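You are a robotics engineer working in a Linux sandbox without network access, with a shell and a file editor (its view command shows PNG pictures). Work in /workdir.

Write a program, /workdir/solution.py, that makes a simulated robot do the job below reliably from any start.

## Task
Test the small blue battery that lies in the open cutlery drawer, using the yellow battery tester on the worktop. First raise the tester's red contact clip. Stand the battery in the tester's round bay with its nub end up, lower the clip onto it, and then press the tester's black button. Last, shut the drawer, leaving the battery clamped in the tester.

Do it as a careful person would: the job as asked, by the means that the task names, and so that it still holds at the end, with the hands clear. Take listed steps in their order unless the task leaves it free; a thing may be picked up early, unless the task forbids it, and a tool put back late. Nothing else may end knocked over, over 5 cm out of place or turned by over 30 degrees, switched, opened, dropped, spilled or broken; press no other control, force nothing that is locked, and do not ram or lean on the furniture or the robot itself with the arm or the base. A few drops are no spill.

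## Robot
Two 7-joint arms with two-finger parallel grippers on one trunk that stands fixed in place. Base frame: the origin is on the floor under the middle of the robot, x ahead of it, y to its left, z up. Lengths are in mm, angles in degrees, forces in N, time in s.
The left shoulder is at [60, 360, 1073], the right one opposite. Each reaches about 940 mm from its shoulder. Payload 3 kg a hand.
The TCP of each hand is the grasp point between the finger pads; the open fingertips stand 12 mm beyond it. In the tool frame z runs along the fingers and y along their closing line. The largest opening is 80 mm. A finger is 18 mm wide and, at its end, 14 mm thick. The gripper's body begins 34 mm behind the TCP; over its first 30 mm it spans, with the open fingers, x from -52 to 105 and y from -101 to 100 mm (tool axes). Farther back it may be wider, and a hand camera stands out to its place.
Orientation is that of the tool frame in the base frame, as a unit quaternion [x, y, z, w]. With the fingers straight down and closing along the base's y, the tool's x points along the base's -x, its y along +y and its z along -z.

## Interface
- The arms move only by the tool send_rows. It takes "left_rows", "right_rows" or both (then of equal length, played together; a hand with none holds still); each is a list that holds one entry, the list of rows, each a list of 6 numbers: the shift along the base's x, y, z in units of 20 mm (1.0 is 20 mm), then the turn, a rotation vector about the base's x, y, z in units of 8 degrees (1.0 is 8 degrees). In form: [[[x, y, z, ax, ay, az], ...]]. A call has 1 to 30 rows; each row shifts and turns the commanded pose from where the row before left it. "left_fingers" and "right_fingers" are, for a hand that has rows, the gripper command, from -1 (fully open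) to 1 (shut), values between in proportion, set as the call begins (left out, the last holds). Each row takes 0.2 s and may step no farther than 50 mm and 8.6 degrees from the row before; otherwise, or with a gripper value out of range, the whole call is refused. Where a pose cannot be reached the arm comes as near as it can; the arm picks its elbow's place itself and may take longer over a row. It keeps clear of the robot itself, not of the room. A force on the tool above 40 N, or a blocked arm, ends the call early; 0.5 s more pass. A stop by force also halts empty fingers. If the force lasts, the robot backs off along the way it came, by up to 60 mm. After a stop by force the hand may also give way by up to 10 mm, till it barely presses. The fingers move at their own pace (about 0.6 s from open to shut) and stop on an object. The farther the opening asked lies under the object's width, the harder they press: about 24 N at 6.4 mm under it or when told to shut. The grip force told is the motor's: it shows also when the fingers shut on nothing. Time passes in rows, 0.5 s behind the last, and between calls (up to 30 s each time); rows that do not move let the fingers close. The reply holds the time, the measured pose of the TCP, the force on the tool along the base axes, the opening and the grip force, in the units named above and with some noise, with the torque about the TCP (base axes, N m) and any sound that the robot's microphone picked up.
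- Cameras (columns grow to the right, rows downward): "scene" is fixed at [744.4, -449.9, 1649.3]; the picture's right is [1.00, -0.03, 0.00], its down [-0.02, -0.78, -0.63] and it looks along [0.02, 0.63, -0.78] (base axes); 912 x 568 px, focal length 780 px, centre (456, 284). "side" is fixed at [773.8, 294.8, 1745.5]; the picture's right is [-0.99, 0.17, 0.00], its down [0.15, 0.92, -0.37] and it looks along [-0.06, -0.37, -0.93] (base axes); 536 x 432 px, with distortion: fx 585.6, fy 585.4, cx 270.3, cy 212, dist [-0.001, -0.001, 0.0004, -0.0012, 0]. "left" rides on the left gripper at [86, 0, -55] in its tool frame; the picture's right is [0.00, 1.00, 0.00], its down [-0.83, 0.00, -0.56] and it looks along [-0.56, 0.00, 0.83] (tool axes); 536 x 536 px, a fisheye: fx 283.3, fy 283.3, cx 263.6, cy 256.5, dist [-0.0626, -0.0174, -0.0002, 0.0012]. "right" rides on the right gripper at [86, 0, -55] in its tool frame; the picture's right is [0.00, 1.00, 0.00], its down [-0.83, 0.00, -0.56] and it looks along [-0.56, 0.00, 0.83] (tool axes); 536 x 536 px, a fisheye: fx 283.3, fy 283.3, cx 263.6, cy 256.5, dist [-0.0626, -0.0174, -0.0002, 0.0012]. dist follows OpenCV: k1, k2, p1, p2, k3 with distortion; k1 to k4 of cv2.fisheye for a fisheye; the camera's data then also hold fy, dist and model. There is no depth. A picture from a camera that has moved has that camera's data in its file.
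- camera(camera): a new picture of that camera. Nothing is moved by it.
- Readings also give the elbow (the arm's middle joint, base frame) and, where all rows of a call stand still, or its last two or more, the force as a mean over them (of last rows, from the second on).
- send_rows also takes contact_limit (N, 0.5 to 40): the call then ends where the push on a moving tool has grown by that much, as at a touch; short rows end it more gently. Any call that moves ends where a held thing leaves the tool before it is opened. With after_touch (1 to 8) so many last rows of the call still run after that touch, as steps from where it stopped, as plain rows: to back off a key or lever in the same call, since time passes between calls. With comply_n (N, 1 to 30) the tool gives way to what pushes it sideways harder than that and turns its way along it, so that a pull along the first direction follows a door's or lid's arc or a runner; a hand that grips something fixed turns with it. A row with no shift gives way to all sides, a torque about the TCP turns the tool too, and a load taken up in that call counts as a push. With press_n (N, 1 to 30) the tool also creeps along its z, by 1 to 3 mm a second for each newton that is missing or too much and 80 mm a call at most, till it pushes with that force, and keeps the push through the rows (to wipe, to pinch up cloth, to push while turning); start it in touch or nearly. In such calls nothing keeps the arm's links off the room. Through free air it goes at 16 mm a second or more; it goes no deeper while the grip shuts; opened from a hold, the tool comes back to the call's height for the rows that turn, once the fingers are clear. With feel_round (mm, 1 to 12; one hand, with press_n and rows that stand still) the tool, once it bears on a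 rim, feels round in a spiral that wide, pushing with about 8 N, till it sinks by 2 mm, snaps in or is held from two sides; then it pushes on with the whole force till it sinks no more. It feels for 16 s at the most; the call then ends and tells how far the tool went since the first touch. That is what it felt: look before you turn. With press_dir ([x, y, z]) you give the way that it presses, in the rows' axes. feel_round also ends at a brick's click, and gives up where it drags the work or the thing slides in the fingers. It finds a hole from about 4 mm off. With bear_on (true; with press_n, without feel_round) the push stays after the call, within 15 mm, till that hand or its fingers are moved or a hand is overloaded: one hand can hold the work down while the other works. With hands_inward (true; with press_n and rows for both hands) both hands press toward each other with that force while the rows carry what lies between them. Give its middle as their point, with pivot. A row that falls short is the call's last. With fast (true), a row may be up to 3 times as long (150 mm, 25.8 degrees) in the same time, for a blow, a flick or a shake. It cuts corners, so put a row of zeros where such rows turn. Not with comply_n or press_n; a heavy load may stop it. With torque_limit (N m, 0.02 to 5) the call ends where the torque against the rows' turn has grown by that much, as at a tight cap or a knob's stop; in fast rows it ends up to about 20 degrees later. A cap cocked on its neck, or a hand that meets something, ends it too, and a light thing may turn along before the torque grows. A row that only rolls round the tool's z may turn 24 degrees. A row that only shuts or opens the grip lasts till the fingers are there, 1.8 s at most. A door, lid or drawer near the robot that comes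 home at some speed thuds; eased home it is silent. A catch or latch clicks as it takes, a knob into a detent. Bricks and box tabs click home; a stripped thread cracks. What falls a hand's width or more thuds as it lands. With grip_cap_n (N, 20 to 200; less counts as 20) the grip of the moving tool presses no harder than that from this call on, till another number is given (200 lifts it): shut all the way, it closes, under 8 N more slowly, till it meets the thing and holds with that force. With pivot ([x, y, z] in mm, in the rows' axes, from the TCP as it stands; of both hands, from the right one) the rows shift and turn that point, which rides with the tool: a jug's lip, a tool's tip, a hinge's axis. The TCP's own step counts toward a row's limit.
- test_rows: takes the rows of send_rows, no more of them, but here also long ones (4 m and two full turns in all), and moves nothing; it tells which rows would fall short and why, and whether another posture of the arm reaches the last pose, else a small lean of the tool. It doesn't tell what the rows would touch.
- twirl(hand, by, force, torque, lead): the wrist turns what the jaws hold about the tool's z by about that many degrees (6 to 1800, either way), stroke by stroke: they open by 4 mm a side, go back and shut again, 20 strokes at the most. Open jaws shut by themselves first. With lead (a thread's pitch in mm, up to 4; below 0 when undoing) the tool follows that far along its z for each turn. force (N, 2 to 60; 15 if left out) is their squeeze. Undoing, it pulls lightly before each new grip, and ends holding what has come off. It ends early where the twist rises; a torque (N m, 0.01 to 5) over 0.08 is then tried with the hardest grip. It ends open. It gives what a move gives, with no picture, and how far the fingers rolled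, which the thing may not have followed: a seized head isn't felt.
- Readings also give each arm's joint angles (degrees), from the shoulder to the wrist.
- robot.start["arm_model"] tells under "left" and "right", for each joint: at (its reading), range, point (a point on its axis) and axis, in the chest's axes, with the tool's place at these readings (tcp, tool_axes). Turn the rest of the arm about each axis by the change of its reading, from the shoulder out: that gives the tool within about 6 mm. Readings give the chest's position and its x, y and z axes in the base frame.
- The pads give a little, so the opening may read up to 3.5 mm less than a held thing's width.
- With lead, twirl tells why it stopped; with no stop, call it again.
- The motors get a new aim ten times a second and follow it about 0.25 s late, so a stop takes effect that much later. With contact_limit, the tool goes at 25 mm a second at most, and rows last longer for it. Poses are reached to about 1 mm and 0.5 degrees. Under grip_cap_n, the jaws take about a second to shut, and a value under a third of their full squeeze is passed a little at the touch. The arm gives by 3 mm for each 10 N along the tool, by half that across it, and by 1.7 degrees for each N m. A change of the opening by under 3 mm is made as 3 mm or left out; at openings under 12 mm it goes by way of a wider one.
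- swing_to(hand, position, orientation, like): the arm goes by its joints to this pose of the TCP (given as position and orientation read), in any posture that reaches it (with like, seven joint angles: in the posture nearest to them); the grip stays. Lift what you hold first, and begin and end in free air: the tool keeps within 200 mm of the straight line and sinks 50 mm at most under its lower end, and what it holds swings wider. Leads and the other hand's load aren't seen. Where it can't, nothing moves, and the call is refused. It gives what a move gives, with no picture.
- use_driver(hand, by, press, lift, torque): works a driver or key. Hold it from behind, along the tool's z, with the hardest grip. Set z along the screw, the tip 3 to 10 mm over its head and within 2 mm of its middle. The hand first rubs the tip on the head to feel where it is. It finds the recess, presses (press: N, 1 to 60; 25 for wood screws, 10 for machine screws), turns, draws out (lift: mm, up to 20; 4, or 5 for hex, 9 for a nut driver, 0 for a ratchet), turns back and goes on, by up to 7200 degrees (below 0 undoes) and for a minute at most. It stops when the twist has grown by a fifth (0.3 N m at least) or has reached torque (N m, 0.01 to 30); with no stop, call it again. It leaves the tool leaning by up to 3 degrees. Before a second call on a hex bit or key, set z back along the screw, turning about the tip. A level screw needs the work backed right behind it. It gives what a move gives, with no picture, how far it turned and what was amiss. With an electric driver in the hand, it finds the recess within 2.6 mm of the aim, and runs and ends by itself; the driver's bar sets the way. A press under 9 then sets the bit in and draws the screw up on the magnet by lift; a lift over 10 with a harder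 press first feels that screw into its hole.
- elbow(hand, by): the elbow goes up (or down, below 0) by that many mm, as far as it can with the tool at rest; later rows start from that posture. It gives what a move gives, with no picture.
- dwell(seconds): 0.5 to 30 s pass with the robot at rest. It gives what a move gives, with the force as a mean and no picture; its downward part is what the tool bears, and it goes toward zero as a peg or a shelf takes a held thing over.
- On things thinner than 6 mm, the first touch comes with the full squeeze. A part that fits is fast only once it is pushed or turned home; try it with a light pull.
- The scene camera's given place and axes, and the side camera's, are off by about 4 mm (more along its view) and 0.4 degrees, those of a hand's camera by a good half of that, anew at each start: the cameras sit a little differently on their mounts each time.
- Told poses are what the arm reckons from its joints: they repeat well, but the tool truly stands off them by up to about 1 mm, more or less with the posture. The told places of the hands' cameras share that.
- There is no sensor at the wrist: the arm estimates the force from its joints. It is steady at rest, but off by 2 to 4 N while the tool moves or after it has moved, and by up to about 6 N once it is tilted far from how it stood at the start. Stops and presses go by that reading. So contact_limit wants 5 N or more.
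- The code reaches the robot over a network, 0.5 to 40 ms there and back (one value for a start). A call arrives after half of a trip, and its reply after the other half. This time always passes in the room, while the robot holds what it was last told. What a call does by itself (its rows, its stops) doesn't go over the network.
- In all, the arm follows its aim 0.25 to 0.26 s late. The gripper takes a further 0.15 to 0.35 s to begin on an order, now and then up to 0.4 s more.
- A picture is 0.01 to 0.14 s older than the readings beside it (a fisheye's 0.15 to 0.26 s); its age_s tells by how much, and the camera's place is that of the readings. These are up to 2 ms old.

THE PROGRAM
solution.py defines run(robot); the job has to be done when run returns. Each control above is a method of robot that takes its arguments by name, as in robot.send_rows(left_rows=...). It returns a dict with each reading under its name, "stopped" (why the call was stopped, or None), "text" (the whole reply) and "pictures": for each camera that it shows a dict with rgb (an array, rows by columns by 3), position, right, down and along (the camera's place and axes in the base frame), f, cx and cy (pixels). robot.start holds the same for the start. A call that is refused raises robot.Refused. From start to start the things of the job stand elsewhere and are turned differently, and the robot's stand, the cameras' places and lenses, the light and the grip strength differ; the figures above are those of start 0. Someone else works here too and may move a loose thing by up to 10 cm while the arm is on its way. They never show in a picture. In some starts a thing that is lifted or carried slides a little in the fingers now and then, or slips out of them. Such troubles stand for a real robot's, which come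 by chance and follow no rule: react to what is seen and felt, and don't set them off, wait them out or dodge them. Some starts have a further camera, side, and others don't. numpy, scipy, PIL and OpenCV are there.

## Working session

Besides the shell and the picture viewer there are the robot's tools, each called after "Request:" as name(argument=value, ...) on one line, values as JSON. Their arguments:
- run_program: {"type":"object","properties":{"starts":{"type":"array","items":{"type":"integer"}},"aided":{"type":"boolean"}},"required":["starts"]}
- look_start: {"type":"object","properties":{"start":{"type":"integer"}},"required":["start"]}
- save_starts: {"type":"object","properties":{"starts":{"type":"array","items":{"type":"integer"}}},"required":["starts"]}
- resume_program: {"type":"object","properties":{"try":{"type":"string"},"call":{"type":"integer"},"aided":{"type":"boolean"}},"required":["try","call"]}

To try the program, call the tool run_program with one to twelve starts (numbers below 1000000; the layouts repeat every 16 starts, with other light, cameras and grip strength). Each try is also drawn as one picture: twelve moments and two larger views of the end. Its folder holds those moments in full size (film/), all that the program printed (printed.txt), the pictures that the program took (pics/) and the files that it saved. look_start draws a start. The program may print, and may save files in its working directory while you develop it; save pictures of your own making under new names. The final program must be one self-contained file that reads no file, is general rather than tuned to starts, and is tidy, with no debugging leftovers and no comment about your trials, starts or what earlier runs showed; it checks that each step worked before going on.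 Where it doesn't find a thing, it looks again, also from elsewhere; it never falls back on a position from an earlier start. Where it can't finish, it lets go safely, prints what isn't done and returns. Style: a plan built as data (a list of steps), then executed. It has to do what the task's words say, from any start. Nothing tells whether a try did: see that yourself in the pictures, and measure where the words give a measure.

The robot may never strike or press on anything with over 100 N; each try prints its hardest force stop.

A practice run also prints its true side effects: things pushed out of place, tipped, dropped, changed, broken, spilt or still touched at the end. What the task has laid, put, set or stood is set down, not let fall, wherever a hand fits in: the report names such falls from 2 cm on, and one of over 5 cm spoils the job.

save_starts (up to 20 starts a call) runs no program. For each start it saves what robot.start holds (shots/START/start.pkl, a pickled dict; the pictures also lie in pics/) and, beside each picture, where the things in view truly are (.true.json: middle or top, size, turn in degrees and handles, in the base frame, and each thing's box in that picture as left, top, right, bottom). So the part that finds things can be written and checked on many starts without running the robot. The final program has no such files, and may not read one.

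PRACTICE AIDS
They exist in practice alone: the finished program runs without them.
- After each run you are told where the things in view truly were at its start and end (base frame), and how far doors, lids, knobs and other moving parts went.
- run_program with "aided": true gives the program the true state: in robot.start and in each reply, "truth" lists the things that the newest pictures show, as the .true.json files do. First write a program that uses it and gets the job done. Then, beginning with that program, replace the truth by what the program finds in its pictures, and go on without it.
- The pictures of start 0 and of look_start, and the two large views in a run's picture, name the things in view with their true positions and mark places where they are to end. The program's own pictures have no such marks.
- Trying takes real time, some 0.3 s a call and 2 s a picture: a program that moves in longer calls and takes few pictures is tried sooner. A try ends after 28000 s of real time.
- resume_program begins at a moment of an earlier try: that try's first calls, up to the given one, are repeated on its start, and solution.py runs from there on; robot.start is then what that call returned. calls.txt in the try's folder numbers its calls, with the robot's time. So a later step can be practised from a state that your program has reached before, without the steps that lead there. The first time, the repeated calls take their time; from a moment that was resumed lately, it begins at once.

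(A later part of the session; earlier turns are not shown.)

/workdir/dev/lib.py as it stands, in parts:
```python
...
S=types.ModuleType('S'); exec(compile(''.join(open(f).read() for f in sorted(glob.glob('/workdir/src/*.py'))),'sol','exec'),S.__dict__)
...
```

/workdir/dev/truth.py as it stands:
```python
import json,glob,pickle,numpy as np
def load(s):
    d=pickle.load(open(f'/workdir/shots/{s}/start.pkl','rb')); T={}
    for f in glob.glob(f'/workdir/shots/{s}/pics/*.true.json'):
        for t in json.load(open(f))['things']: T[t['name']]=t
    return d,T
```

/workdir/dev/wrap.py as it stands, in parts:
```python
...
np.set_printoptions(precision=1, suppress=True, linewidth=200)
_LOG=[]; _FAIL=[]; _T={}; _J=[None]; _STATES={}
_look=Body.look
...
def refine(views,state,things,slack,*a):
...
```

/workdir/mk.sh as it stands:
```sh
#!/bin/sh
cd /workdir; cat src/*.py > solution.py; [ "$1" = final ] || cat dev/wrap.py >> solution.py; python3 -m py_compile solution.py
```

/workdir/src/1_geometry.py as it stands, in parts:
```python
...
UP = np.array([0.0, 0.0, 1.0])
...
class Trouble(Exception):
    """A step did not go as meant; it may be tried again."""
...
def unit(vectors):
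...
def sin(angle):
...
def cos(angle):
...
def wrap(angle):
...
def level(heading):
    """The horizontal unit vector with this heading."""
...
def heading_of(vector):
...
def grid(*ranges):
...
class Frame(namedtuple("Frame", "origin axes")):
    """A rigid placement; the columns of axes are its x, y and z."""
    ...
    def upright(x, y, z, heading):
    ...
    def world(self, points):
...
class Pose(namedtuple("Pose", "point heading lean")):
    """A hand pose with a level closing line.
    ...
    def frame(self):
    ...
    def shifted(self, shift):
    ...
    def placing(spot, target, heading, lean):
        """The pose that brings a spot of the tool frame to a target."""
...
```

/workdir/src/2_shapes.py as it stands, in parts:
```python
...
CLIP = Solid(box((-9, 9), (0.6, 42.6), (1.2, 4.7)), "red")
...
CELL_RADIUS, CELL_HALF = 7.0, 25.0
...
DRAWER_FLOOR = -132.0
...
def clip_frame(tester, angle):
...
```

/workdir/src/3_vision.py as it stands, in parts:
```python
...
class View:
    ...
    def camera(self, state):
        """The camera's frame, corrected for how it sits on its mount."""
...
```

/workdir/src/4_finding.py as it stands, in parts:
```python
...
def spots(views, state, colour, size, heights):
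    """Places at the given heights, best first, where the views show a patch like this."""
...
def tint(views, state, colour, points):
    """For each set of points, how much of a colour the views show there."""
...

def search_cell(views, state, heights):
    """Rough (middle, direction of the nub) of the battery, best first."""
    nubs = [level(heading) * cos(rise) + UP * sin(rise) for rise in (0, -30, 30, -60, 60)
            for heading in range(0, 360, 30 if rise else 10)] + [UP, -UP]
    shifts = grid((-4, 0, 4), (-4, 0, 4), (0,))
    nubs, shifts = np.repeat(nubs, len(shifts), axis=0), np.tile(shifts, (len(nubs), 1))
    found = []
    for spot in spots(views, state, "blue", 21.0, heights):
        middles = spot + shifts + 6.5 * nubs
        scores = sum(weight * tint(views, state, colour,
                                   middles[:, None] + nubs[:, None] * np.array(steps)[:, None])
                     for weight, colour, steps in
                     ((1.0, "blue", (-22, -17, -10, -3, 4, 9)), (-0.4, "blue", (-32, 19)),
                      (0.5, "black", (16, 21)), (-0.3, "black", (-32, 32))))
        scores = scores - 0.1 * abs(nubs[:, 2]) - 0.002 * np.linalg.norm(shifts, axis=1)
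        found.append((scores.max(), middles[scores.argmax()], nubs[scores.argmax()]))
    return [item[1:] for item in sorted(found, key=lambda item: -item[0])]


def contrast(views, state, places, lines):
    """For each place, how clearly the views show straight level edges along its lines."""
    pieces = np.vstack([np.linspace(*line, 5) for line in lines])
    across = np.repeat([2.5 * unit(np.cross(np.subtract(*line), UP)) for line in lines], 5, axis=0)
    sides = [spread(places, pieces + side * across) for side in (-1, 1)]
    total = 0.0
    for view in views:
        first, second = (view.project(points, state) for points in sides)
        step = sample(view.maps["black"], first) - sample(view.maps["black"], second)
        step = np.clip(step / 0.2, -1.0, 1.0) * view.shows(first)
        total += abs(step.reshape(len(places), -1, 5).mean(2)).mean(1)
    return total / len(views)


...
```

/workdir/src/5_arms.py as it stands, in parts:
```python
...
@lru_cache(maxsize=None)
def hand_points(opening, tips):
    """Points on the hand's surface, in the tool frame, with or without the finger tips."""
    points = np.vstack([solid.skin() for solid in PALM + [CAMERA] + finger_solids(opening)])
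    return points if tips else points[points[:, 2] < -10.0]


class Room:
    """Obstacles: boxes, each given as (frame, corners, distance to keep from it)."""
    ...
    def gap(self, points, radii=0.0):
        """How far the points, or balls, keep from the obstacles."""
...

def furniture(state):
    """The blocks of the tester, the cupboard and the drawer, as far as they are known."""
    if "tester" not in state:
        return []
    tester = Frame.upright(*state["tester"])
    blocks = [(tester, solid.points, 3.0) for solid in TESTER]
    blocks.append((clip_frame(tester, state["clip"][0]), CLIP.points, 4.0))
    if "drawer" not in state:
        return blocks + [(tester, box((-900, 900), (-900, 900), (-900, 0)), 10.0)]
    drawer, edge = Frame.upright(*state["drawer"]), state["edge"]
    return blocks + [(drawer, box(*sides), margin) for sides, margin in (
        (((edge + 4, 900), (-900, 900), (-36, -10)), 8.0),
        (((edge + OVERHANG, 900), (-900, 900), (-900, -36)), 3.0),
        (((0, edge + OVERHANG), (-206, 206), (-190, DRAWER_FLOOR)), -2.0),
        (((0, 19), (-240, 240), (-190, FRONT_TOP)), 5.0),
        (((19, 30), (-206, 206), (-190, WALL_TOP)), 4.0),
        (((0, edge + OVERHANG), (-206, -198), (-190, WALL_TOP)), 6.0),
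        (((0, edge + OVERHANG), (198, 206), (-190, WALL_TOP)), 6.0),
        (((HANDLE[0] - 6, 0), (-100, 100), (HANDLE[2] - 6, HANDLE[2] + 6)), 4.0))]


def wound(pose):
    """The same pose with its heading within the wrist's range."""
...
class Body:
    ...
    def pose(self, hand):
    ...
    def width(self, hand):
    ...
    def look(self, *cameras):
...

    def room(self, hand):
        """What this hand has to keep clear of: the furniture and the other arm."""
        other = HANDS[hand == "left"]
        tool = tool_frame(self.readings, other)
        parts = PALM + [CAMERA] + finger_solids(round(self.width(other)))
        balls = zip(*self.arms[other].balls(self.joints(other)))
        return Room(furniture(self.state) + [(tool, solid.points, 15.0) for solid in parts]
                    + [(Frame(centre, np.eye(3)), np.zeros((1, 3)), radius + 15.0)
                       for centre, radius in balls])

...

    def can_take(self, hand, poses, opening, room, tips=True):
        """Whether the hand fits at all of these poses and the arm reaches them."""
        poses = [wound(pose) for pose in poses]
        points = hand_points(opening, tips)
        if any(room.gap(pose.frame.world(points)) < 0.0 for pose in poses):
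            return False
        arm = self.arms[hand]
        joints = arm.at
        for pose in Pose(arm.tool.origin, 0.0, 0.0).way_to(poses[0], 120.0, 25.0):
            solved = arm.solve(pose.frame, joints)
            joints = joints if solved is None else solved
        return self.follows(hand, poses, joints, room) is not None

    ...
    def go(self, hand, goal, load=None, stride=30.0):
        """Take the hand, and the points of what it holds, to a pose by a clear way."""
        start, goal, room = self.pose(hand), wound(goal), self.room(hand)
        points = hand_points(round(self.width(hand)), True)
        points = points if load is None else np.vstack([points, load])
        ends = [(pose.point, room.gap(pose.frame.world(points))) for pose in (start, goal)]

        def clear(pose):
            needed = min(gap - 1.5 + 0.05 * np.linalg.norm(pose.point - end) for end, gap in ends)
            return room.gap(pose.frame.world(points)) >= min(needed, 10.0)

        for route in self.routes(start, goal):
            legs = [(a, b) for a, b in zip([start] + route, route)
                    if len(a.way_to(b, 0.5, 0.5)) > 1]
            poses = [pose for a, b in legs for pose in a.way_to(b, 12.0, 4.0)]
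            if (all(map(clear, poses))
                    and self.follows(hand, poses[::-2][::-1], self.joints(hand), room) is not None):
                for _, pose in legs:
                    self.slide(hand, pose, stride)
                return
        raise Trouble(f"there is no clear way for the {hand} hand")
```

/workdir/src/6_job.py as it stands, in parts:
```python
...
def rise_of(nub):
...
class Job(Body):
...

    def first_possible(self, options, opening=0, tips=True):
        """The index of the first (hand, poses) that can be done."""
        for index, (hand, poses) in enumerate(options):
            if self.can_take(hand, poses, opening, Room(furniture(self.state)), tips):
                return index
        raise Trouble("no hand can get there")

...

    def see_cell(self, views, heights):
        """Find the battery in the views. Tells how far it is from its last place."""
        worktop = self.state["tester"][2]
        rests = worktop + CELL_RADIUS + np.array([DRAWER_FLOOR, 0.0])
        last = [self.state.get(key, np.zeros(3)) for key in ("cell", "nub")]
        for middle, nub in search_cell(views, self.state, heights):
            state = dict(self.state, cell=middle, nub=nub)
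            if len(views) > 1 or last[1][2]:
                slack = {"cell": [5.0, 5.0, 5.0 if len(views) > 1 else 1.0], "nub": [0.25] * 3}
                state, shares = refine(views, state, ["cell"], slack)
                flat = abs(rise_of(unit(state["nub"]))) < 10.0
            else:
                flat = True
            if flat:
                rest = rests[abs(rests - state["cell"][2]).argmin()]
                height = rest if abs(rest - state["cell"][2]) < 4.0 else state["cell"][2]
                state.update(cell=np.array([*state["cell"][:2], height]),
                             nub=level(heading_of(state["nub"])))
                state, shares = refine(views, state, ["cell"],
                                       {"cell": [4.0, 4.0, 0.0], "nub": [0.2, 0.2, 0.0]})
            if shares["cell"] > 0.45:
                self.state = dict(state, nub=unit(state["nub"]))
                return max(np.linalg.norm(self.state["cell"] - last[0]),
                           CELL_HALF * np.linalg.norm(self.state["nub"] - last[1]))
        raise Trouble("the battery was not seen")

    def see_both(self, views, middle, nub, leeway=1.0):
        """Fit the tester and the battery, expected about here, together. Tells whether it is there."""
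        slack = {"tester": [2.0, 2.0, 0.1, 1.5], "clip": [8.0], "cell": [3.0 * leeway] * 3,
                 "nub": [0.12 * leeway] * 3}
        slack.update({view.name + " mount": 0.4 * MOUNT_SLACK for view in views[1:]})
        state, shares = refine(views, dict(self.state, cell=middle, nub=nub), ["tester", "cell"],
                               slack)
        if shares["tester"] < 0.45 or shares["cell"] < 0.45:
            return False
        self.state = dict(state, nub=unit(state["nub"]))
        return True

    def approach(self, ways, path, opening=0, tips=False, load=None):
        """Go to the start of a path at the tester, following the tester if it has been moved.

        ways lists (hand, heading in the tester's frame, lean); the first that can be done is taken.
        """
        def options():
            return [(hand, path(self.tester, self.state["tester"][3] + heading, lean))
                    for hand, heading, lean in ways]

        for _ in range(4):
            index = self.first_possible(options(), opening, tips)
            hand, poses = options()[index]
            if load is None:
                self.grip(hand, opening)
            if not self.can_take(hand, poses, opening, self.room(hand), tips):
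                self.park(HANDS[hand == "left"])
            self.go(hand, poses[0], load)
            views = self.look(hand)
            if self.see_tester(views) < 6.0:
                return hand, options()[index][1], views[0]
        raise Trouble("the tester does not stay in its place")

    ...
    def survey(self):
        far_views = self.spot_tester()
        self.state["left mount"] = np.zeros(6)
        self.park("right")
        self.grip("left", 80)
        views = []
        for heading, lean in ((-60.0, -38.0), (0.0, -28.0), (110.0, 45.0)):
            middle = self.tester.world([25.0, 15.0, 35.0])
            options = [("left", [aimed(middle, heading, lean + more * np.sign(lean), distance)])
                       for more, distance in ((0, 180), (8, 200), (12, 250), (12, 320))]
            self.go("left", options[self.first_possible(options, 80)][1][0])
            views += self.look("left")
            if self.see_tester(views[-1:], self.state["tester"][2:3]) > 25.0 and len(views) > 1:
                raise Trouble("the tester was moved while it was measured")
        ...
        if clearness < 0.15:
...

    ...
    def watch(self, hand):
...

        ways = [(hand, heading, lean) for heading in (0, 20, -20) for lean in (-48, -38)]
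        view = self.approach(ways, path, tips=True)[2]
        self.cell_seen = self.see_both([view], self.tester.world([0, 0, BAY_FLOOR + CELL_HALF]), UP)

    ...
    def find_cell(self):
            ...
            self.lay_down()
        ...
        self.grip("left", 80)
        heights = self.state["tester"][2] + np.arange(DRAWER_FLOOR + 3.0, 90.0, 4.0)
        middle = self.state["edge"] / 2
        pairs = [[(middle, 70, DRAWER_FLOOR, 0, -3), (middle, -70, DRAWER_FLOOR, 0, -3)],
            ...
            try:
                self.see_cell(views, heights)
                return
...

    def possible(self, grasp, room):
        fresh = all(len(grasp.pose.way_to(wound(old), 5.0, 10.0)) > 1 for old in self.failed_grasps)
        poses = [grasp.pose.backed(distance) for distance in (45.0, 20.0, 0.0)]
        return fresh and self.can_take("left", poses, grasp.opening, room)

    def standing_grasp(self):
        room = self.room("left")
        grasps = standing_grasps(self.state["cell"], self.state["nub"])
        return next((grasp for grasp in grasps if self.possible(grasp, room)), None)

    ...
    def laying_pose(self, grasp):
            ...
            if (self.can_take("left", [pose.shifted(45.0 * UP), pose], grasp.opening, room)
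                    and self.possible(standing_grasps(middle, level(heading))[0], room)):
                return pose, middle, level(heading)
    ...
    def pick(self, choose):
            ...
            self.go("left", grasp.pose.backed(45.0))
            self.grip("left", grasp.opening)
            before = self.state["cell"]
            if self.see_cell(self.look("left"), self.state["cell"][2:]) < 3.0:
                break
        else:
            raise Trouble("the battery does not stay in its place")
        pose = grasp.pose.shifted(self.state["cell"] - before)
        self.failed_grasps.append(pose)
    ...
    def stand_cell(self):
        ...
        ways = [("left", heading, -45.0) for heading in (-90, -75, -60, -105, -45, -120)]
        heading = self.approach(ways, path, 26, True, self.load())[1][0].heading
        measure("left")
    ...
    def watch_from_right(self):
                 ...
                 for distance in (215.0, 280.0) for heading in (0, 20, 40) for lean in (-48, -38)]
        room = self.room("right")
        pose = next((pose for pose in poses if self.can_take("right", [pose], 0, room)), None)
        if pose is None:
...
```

View /workdir/v/a.png

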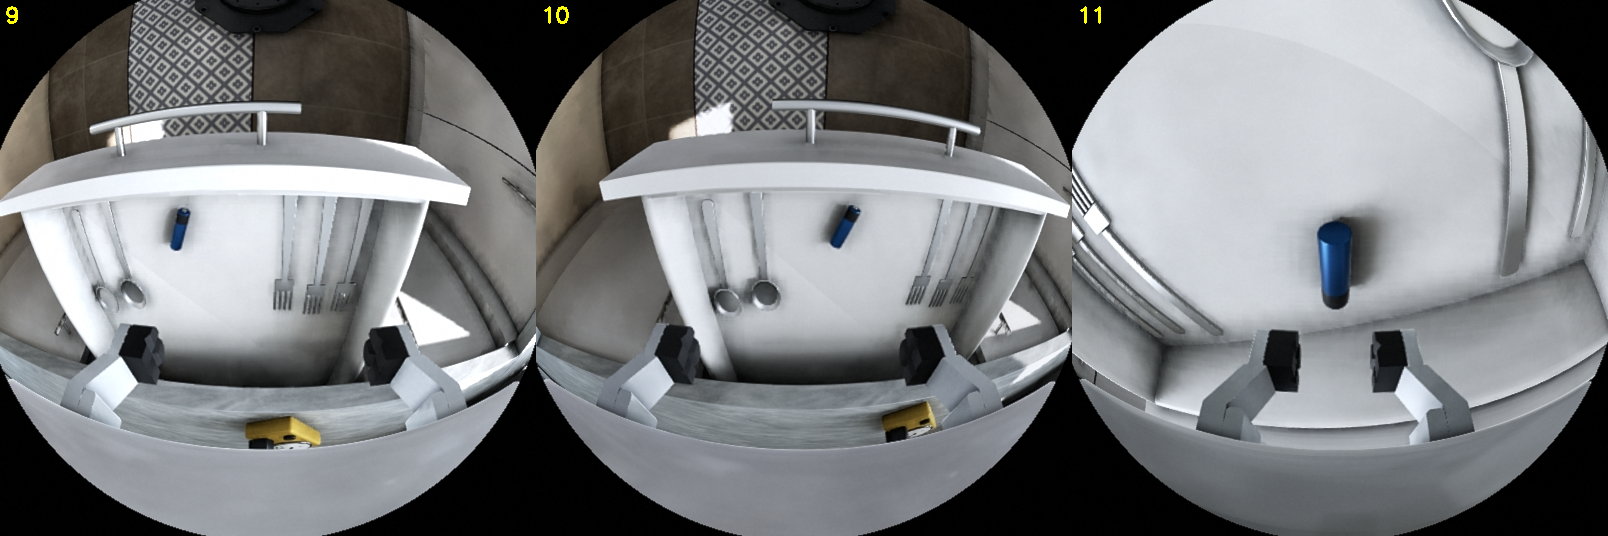

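```bash
cd /workdir; python3 - <<'E'
s=open('src/4_finding.py').read()
a=s.index("def search_cell("); b=s.index("def contrast(")
s=s[:a]+'''def search_cell(views, state, heights, rises):
    """Rough (middle, direction of the nub) of the battery, best first."""
    nubs = [level(heading) * cos(rise) + UP * sin(rise) for rise in rises
            for heading in range(0, 360, 20 if rise else 6)]
    shifts = grid((-4, -2, 0, 2, 4), (-4, -2, 0, 2, 4), (0,))
    nubs, shifts = np.repeat(nubs, len(shifts), axis=0), np.tile(shifts, (len(nubs), 1))
    found = []
    for spot in spots(views, state, "blue", 21.0, heights):
        middles = spot + shifts + 6.5 * nubs
        scores = -0.1 * abs(nubs[:, 2]) - 0.002 * np.linalg.norm(shifts, axis=1)
        for view in views:
            aside = unit(np.cross(nubs, view.camera(state).origin - middles))
            axes = np.stack([aside, np.cross(aside, nubs), nubs], axis=1)
            for weight, colour, probes in (
                    (1.0, "blue", grid((-4.5, 4.5), (5,), (-23, -15, -7, 1, 9))),
                    (-0.4, "blue", grid((-4, 4), (5.5,), (15, 21))),
                    (0.5, "black", grid((-4, 4), (5.5,), (15, 21))),
                    (-0.4, "blue", grid((-10, 10), (0,), (-22, -8, 6))),
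                    (-0.3, "black", grid((0,), (0,), (-38, 38)))):
                points = middles[:, None] + probes @ axes
                scores += weight * tint([view], state, colour, points) / len(views)
        found.append((scores.max(), middles[scores.argmax()], nubs[scores.argmax()]))
    return [item[1:] for item in sorted(found, key=lambda item: -item[0])]


'''+s[b:]
open('src/4_finding.py','w').write(s)
s=open('src/6_job.py').read()
a=s.index("    def see_cell("); b=s.index("    def see_both(")
s=s[:a]+'''    def see_cell(self, views):
        """Find the battery in the views; one view serves only at its last height and slope."""
        worktop = self.state["tester"][2]
        rests = worktop + CELL_RADIUS + np.array([DRAWER_FLOOR, 0.0])
        if len(views) > 1:
            heights = worktop + np.arange(DRAWER_FLOOR + 3.0, 90.0, 4.0)
            guesses = search_cell(views, self.state, heights, (0, -30, 30, -60, 60, -89, 89))
        else:
            middle, nub = self.state["cell"], self.state["nub"]
            guesses = search_cell(views, self.state, [middle[2] - 6.5 * nub[2]], [rise_of(nub)])
        for middle, nub in guesses:
            state, shares = dict(self.state, cell=middle, nub=nub), None
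            free = float(len(views) > 1)
            state, shares = refine(views, state, ["cell"],
                                   {"cell": [5.0, 5.0, 5.0 * free], "nub": [0.25, 0.25, 0.25 * free]})
            if free and abs(rise_of(unit(state["nub"]))) < 8.0:
                rest = rests[abs(rests - state["cell"][2]).argmin()]
                height = rest if abs(rest - state["cell"][2]) < 3.0 else state["cell"][2]
                state.update(cell=np.array([*state["cell"][:2], height]),
                             nub=level(heading_of(state["nub"])))
                state, shares = refine(views, state, ["cell"],
                                       {"cell": [3.0, 3.0, 0.0], "nub": [0.1, 0.1, 0.0]}, (2.5, 1.5))
            if shares["cell"] > 0.45:
                self.state = dict(state, nub=unit(state["nub"]))
                return
        raise Trouble("the battery was not seen")

'''+s[b:]
s=s.replace("state, shares = dict(self.state, cell=middle, nub=nub), None","state = dict(self.state, cell=middle, nub=nub)")
s=s.replace('''        heights = self.state["tester"][2] + np.arange(DRAWER_FLOOR + 3.0, 90.0, 4.0)
        middle = self''','''        middle = self''').replace("self.see_cell(views, heights)","self.see_cell(views)")
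s=s.replace('''            before = self.state["cell"]
            if self.see_cell(self.look("left"), self.state["cell"][2:]) < 3.0:
                break
''','''            middle, nub = self.state["cell"], self.state["nub"]
            self.see_cell(self.look("left"))
            shift = self.state["cell"] - middle
            if np.linalg.norm(shift) < 4.0 and self.state["nub"] @ nub > cos(6.0):
                break
''').replace('grasp.pose.shifted(self.state["cell"] - before)','grasp.pose.shifted(shift)')
open('src/6_job.py','w').write(s)
E
cat > pr.sh <<'E'
#!/bin/sh
# pr.sh run from-pattern [n]
sed -n "/$2/,\$p" /workdir/runs/$1*/printed.txt | grep -v '^  pic\|^  cpu' | sed "s/stopped in row/row/; s/ (left hand): the force on the tool changed.*/ force/; s/ (right hand): the force on the tool changed.*/ force/; s/{'contact_limit': /{cl /; s/'[a-z]*_fingers': /f/; s/  */ /g; s/\[ /[/g" | cut -c1-210 | head -${3:-100}
E
chmod +x pr.sh; ./mk.sh
```

```text
(no output)
```

Request:
run_program(starts=[3], aided=true)

```text
start 3: the program ran to its end; ended at 131 s after 85 calls; force stops 0; side effects: none; picture: runs/008_start3/film.png
truly, at the start (base frame, mm): battery tester contact clip middle [803.0, 29.0, 993.0], turned to -0.0 degrees (shut 0.0, open 110.0); alkaline cell middle [577.0, -66.0, 785.0], turned 159.0 degrees; battery tester bay top [805.0, 26.0, 940.0], turned -150.0 degrees; battery tester button middle [785.0, 60.0, 939.0], slid to -0.0 (shut 0.0, open 2.0); galley top drawer middle [678.0, -41.0, 792.0], slid to 300.0 (shut 0.0, open 377.0); microwave power dial middle [901.0, 367.0, 1094.0], turned to 180.0 degrees (shut 0.0, open 180.0); microwave timer dial middle [901.0, 367.0, 1002.0], turned to 0.0 degrees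 (shut 0.0, open 300.0); battery tester needle middle [856.0, 66.0, 940.0], turned to 0.0 degrees (shut 0.0, open 96.0); battery tester middle [830.0, 58.0, 948.0], turned -150.0 degrees; microwave door middle [883.0, 583.0, 1044.0], turned to 0.0 degrees (shut 0.0, open 100.0); fork middle [622.0, 132.0, 780.0], turned -92.0 degrees; fork middle [625.0, 92.0, 780.0], turned -91.0 degrees
truly, at the end (base frame, mm): battery tester contact clip middle [816.0, 6.0, 1010.0], turned to 102.3 degrees (shut 0.0, open 110.0); alkaline cell middle [805.0, 25.0, 965.0], turned -100.0 degrees; battery tester bay top [805.0, 26.0, 940.0], turned -150.0 degrees; battery tester button middle [785.0, 59.0, 939.0], slid to -0.0 (shut 0.0, open 2.0); galley top drawer middle [678.0, -41.0, 792.0], slid to 299.9 (shut 0.0, open 377.0); battery tester middle [830.0, 58.0, 948.0], turned -150.0 degrees; battery tester needle middle [856.0, 66.0, 940.0], turned to 0.0 degrees (shut 0.0, open 96.0); fork middle [625.0, 92.0, 780.0], turned -91.0 degrees; fork middle [617.0, 51.0, 780.0], turned -91.0 degrees; fork middle [622.0, 132.0, 780.0], turned -92.0 degrees; dessert spoon middle [617.0, -158.0, 783.0], turned -89.0 degrees; dessert spoon middle [634.0, -211.0, 783.0], turned -89.0 degrees; microwave timer dial middle [901.0, 367.0, 1002.0], turned to 0.0 degrees (shut 0.0, open 300.0); microwave power dial middle [901.0, 367.0, 1094.0], turned to 180.0 degrees (shut 0.0, open 180.0); galley second drawer middle [978.0, -41.0, 673.0], slid to 0.0 (shut 0.0, open 377.0); energy monitor middle [1216.0, -50.0, 949.0], turned -98.0 degrees
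truly, parts that move: battery tester contact clip turns from 0 (shut) to 110 (open) degrees: -0 at the start, -0 to 102.3 on the way, 102.3 at the end; battery tester button slides from 0 (shut) to 2 (open) mm: -0 at the start, -0 to -0 on the way, -0 at the end; galley top drawer slides from 0 (shut) to 377 (open) mm: 300 at the start, 299.9 to 300 on the way, 299.9 at the end; microwave power dial turns from 0 (shut) to 180 (open) degrees: 180 at the start, 180 to 180 on the way, 180 at the end; microwave timer dial turns from 0 (shut) to 300 (open) degrees: 0 at the start, 0 to 0 on the way, 0 at the end; battery tester needle turns from 0 (shut) to 96 (open) degrees: 0 at the start, 0 to 0 on the way, 0 at the end; microwave door turns from 0 (shut) to 100 (open) degrees: 0 at the start, 0 to 0 on the way, 0 at the end; galley second drawer slides from 0 (shut) to 377 (open) mm: 0 at the start, 0 to 0 on the way, 0 at the end
5   0  76   2]  
   c65 t113.0 r n13  p[ 704.1  -30.1 1030.8] h30 l-48 F[1.5, 0.6, -1.1] w0.0 J[ 17  22   9 116 -10  -6   5]  
  pic 15 right
  fit tester [804.   26.7 909.7  29.8] clip 101 [err [-1.   0.7 -0.3 -0.2] clip 102.3] rm[ 0.8 -1.6  0.3] {'tester': 0.7, 'clip': 0.71}
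   c68 t115.6 l n5  p[ 801.3   33.2 1003.7] h-60 l-42 F[-0.6, 0.8, 0.8] w12.9 J[  3  41  24  85  26  27 -63]  
  pic 16 left
  pic 17 right
  fit tester [804.3  26.6 909.7  29.8] clip 102 [err [-0.7  0.6 -0.3 -0.2] clip 102.3] cell [804.3  27.1 988.5] nub -80 rise 88 [err [-0.7  1.1  0.5]] foot [ 0.6  1.4 53.7] rm[ 0.4 -1.6  0.4] {'tester': 0.67, 'clip': 0.69, 'cell': 0.86}
   c72 t117.7 l n1  p[ 800.7   32.9 1001.5] h-60 l-44 F[-0.1, -0.4, 0.7] w12.9 J[  1  41  27  85  28  25 -66]  
  pic 18 left
  pic 19 right
  fit tester [804.3  26.4 909.8  29.8] clip 102 [err [-0.7  0.4 -0.2 -0.2] clip 102.3] cell [803.9  26.2 986.1] nub -75 rise 89 [err [-1.1  1.2  0.1]] foot [-0.4  0.4 51.3] rm[ 0.3 -1.5  0.4] {'tester': 0.66, 'clip': 0.75, 'cell': 0.83}
   c76 t119.7 l n1  p[ 800.2   33.  1000.9] h-60 l-45 F[-0.3, -0.8, -0.1] w12.9 J[  1  41  28  86  29  24 -67]  
  pic 20 left
  pic 21 right
  fit tester [804.1  26.8 909.7  29.8] clip 102 [err [-0.9  0.8 -0.3 -0.2] clip 102.3] cell [803.8  26.5 985.7] nub 166 rise 90 [err [-1.2  1.5 -0.3]] foot [-0.2 -0.3 51. ] rm[ 0.5 -1.6  0.4] {'tester': 0.66, 'clip': 0.69, 'cell': 0.82}
   c80 t126.7 l n25 {'contact_limit': 6.0} p[800.1  32.7 980.1] h-60 l-45 F[0.5, -0.8, 2.2] w12.9 J[  0  43  28  86  30  22 -69] STOP stopped in row 25 (left hand): the force on the tool changed by as much as was asked; the  
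   c81 t128.6 l n6 {'left_fingers': 0.35} p[800.1  32.7 980.1] h-60 l-45 F[0.4, -1.0, 1.7] w26.2 J[  0  43  28  86  30  22 -69]  
   c82 t130.3 l n5  p[777.5  72.4 999.5] h-60 l-45 F[0.2, -1.1, 1.0] w26.2 J[ -7  36  32  95  34  23 -74]  
  pic 22 left
  pic 23 right
  fit tester [804.2  26.1 909.8  29.7] clip 102 [err [-0.8  0.1 -0.2 -0.3] clip 102.3] cell [803.9  25.6 964.4] nub -45 rise 90 [err [-1.1  0.6 -0.6]] foot [-0.6 -0.2 29.6] rm[ 0.1 -1.6  0.4] {'tester': 0.69, 'clip': 0.68, 'cell': 0.82}
  cpu 1.6
== 6 lower the clip (call 85)
  cpu 0.2
Could not lower the clip: no hand can get there.
== 6 lower the clip (call 85)
  cpu 0.1
Could not lower the clip: no hand can get there.
== 6 lower the clip (call 85)
  cpu 0.1
Could not lower the clip: no hand can get there.
Not done: lower the clip; press the button; shut the drawer; take the hands away
```

```bash
cd /workdir; python3 - <<'E'
s=open('dev/wrap.py').read()
s=s.replace("_LOG=[];","_print=print; _F=open('trace.txt','w')\ndef print(*a):\n    _print(*a,file=_F,flush=True)\n    if not str(a[0]).startswith((' ','==')): _print(*a)\n_LOG=[];",1)
open('dev/wrap.py','w').write(s)
E
sed -i 's/printed.txt/trace.txt/' pr.sh
cd dev; cat > g2.py <<'E'
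from lib import *
from truth import load
d,T=load(3)
st={'tester':np.array([805,26,910,30.]),'clip':[102]}
te=S.Frame.upright(*st['tester'])
pts=S.hand_points(0,False)
for lean in(-50,-40):
  for a in range(150,17,-12):
    spot=S.HINGE+[4,30*S.cos(a),30*S.sin(a)]
    p=S.Pose.placing(np.array([9,0,12.]),te.world(spot)-14*te.axes[:,1],30,lean)
    st['clip']=[min(102,a-9)]; B=S.furniture(st)
    print(lean,a,np.array([S.Room([b]).gap(p.frame.world(pts))+b[2] for b in B]).round())
E
python3 g2.py
```

```text
-50 150 [86. 96. 92. 68. 39.  8. 68.]
-50 138 [ 91. 100.  97.  72.  42.   8.  74.]
-50 126 [ 94. 103. 101.  74.  45.   5.  78.]
-50 114 [ 97. 105. 104.  76.  47.   5.  81.]
-50 102 [ 99. 106. 105.  77.  48.   5.  83.]
-50 90 [ 99. 107. 104.  78.  49.   5.  83.]
-50 78 [ 99. 106. 101.  77.  48.   5.  83.]
-50 66 [ 97. 104.  97.  75.  47.   6.  81.]
-50 54 [ 94. 101.  93.  72.  43.   9.  78.]
-50 42 [90. 98. 88. 68. 39. 11. 74.]
-50 30 [84. 93. 82. 63. 34. 13. 68.]
-50 18 [79. 88. 76. 57. 29. 14. 63.]
-40 150 [89. 97. 97. 71. 41.  6. 87.]
-40 138 [ 94. 101. 102.  74.  44.   5.  92.]
-40 126 [ 97. 104. 106.  77.  47.   2.  96.]
-40 114 [100. 106. 109.  79.  49.   4.  99.]
-40 102 [102. 108. 109.  80.  51.   5. 101.]
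-40 90 [102. 108. 107.  81.  51.   5. 102.]
-40 78 [102. 108. 104.  80.  51.   5. 101.]
-40 66 [100. 106. 100.  78.  49.   7.  99.]
-40 54 [ 97. 103.  95.  75.  46.  10.  96.]
-40 42 [92. 99. 90. 71. 42. 12. 92.]
-40 30 [87. 95. 84. 66. 37. 15. 87.]
-40 18 [82. 89. 78. 60. 31. 16. 81.]
```

```bash
cd /workdir; python3 - <<'E'
s=open('src/5_arms.py').read()
s=s.replace('def furniture(state):','def furniture(state, touching=False):')
s=s.replace('''    blocks.append((clip_frame(tester, state["clip"][0]), CLIP.points, 4.0))''','''    if not touching:
        blocks.append((clip_frame(tester, state["clip"][0]), CLIP.points, 4.0))''')
s=s.replace('''def hand_points(opening, tips):''','''def hand_points(opening, tips=True):''')
s=s.replace('''    def room(self, hand):''','''    def room(self, hand, touching=False):''').replace("return Room(furniture(self.state) + [(tool","return Room(furniture(self.state, touching)\n                    + [(tool")
s=s.replace('''    def can_take(self, hand, poses, opening, room, tips=True):
        """Whether the hand fits at all of these poses and the arm reaches them."""
        poses = [wound(pose) for pose in poses]
        points = hand_points(opening, tips)
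''','''    def can_take(self, hand, poses, opening, touching=False, alone=False):
        """Whether the hand fits at all of these poses and the arm reaches them.

        touching leaves the finger tips and the clip out of account, alone the other arm.
        """
        room = Room(furniture(self.state, touching)) if alone else self.room(hand, touching)
        poses = [wound(pose) for pose in poses]
        points = hand_points(opening, not touching)
''').replace("hand_points(round(self.width(hand)), True)","hand_points(round(self.width(hand)))")
open('src/5_arms.py','w').write(s)
s=open('src/6_job.py').read()
s=s.replace("opening=0, tips=True):","opening=0, touching=False):").replace("opening, Room(furniture(self.state)), tips)","opening, touching, alone=True)")
s=s.replace("opening=0, tips=False, load=None","opening=0, touching=True, load=None").replace("options(), opening, tips)","options(), opening, touching)").replace("opening, self.room(hand), tips)","opening, touching)")
s=s.replace("path, tips=True)","path, touching=False)").replace("path, 26, True, self","path, 26, False, self")
s=s.replace("def possible(self, grasp, room)","def possible(self, grasp)").replace("grasp.opening, room)","grasp.opening)").replace("self.possible(grasp, room)","self.possible(grasp)").replace("[0], room))","[0]))")
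s=s.replace('''        room = self.room("left")
        grasps = standing''','''        grasps = standing''').replace('''        room = self.room("left")
        places''','''        places''').replace('''        room = self.room("right")
''','').replace("[pose], 0, room)","[pose], 0)")
open('src/6_job.py','w').write(s)
E
grep -n "room\|tips" src/6_job.py; ./mk.sh
```

```text
8:    """How far the finger tips reach below the TCP."""
307:        room = self.room("left")
312:            return awkwardness + max(0.0, 10.0 - room.gap(points)) / 3.0
342:                raise Trouble("there is no room to take the battery")
```

Request:
run_program(starts=[3], aided=true)

```text
start 3: the program ran to its end; ended at 233 s after 147 calls; force stops 0; side effects: none; picture: runs/009_start3/film.png
truly, at the start (base frame, mm): battery tester contact clip middle [803.0, 29.0, 993.0], turned to -0.0 degrees (shut 0.0, open 110.0); alkaline cell middle [577.0, -66.0, 785.0], turned 159.0 degrees; battery tester bay top [805.0, 26.0, 940.0], turned -150.0 degrees; battery tester button middle [785.0, 60.0, 939.0], slid to -0.0 (shut 0.0, open 2.0); galley top drawer middle [678.0, -41.0, 792.0], slid to 300.0 (shut 0.0, open 377.0); microwave power dial middle [901.0, 367.0, 1094.0], turned to 180.0 degrees (shut 0.0, open 180.0); microwave timer dial middle [901.0, 367.0, 1002.0], turned to 0.0 degrees (shut 0.0, open 300.0); battery tester needle middle [856.0, 66.0, 940.0], turned to 0.0 degrees (shut 0.0, open 96.0); battery tester middle [830.0, 58.0, 948.0], turned -150.0 degrees; microwave door middle [883.0, 583.0, 1044.0], turned to 0.0 degrees (shut 0.0, open 100.0); fork middle [622.0, 132.0, 780.0], turned -92.0 degrees; fork middle [625.0, 92.0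, 780.0], turned -91.0 degrees
truly, at the end (base frame, mm): battery tester contact clip middle [803.0, 28.0, 994.0], turned to 2.2 degrees (shut 0.0, open 110.0); alkaline cell middle [806.0, 25.0, 965.0], turned -59.0 degrees; battery tester bay top [805.0, 25.0, 940.0], turned -150.0 degrees; battery tester button middle [785.0, 59.0, 939.0], slid to -0.0 (shut 0.0, open 2.0); galley top drawer middle [978.0, -41.0, 792.0], slid to -0.0 (shut 0.0, open 377.0); microwave power dial middle [901.0, 367.0, 1094.0], turned to 180.0 degrees (shut 0.0, open 180.0); microwave timer dial middle [901.0, 367.0, 1002.0], turned to 0.0 degrees (shut 0.0, open 300.0); battery tester middle [830.0, 57.0, 948.0], turned -150.0 degrees; battery tester needle middle [856.0, 66.0, 940.0], turned to 0.3 degrees (shut 0.0, open 96.0)
truly, parts that move: battery tester contact clip turns from 0 (shut) to 110 (open) degrees: -0 at the start, -0 to 100.7 on the way, 2.2 at the end; battery tester button slides from 0 (shut) to 2 (open) mm: -0 at the start, -0 to 2 on the way, -0 at the end; galley top drawer slides from 0 (shut) to 377 (open) mm: 300 at the start, -0 to 300 on the way, -0 at the end; microwave power dial turns from 0 (shut) to 180 (open) degrees: 180 at the start, 180 to 180 on the way, 180 at the end; microwave timer dial turns from 0 (shut) to 300 (open) degrees: 0 at the start, 0 to 0 on the way, 0 at the end; battery tester needle turns from 0 (shut) to 96 (open) degrees: 0 at the start, 0 to 86.8 on the way, 0.3 at the end; microwave door turns from 0 (shut) to 100 (open) degrees: 0 at the start, 0 to 0 on the way, 0 at the end; galley second drawer slides from 0 (shut) to 377 (open) mm: 0 at the start, 0 to 0 on the way, 0 at the end
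Could not lower the clip: the tester was not seen.
Could not press the button: the check afterwards failed.
Could not lower the clip: the tester was not seen.
Done.
```

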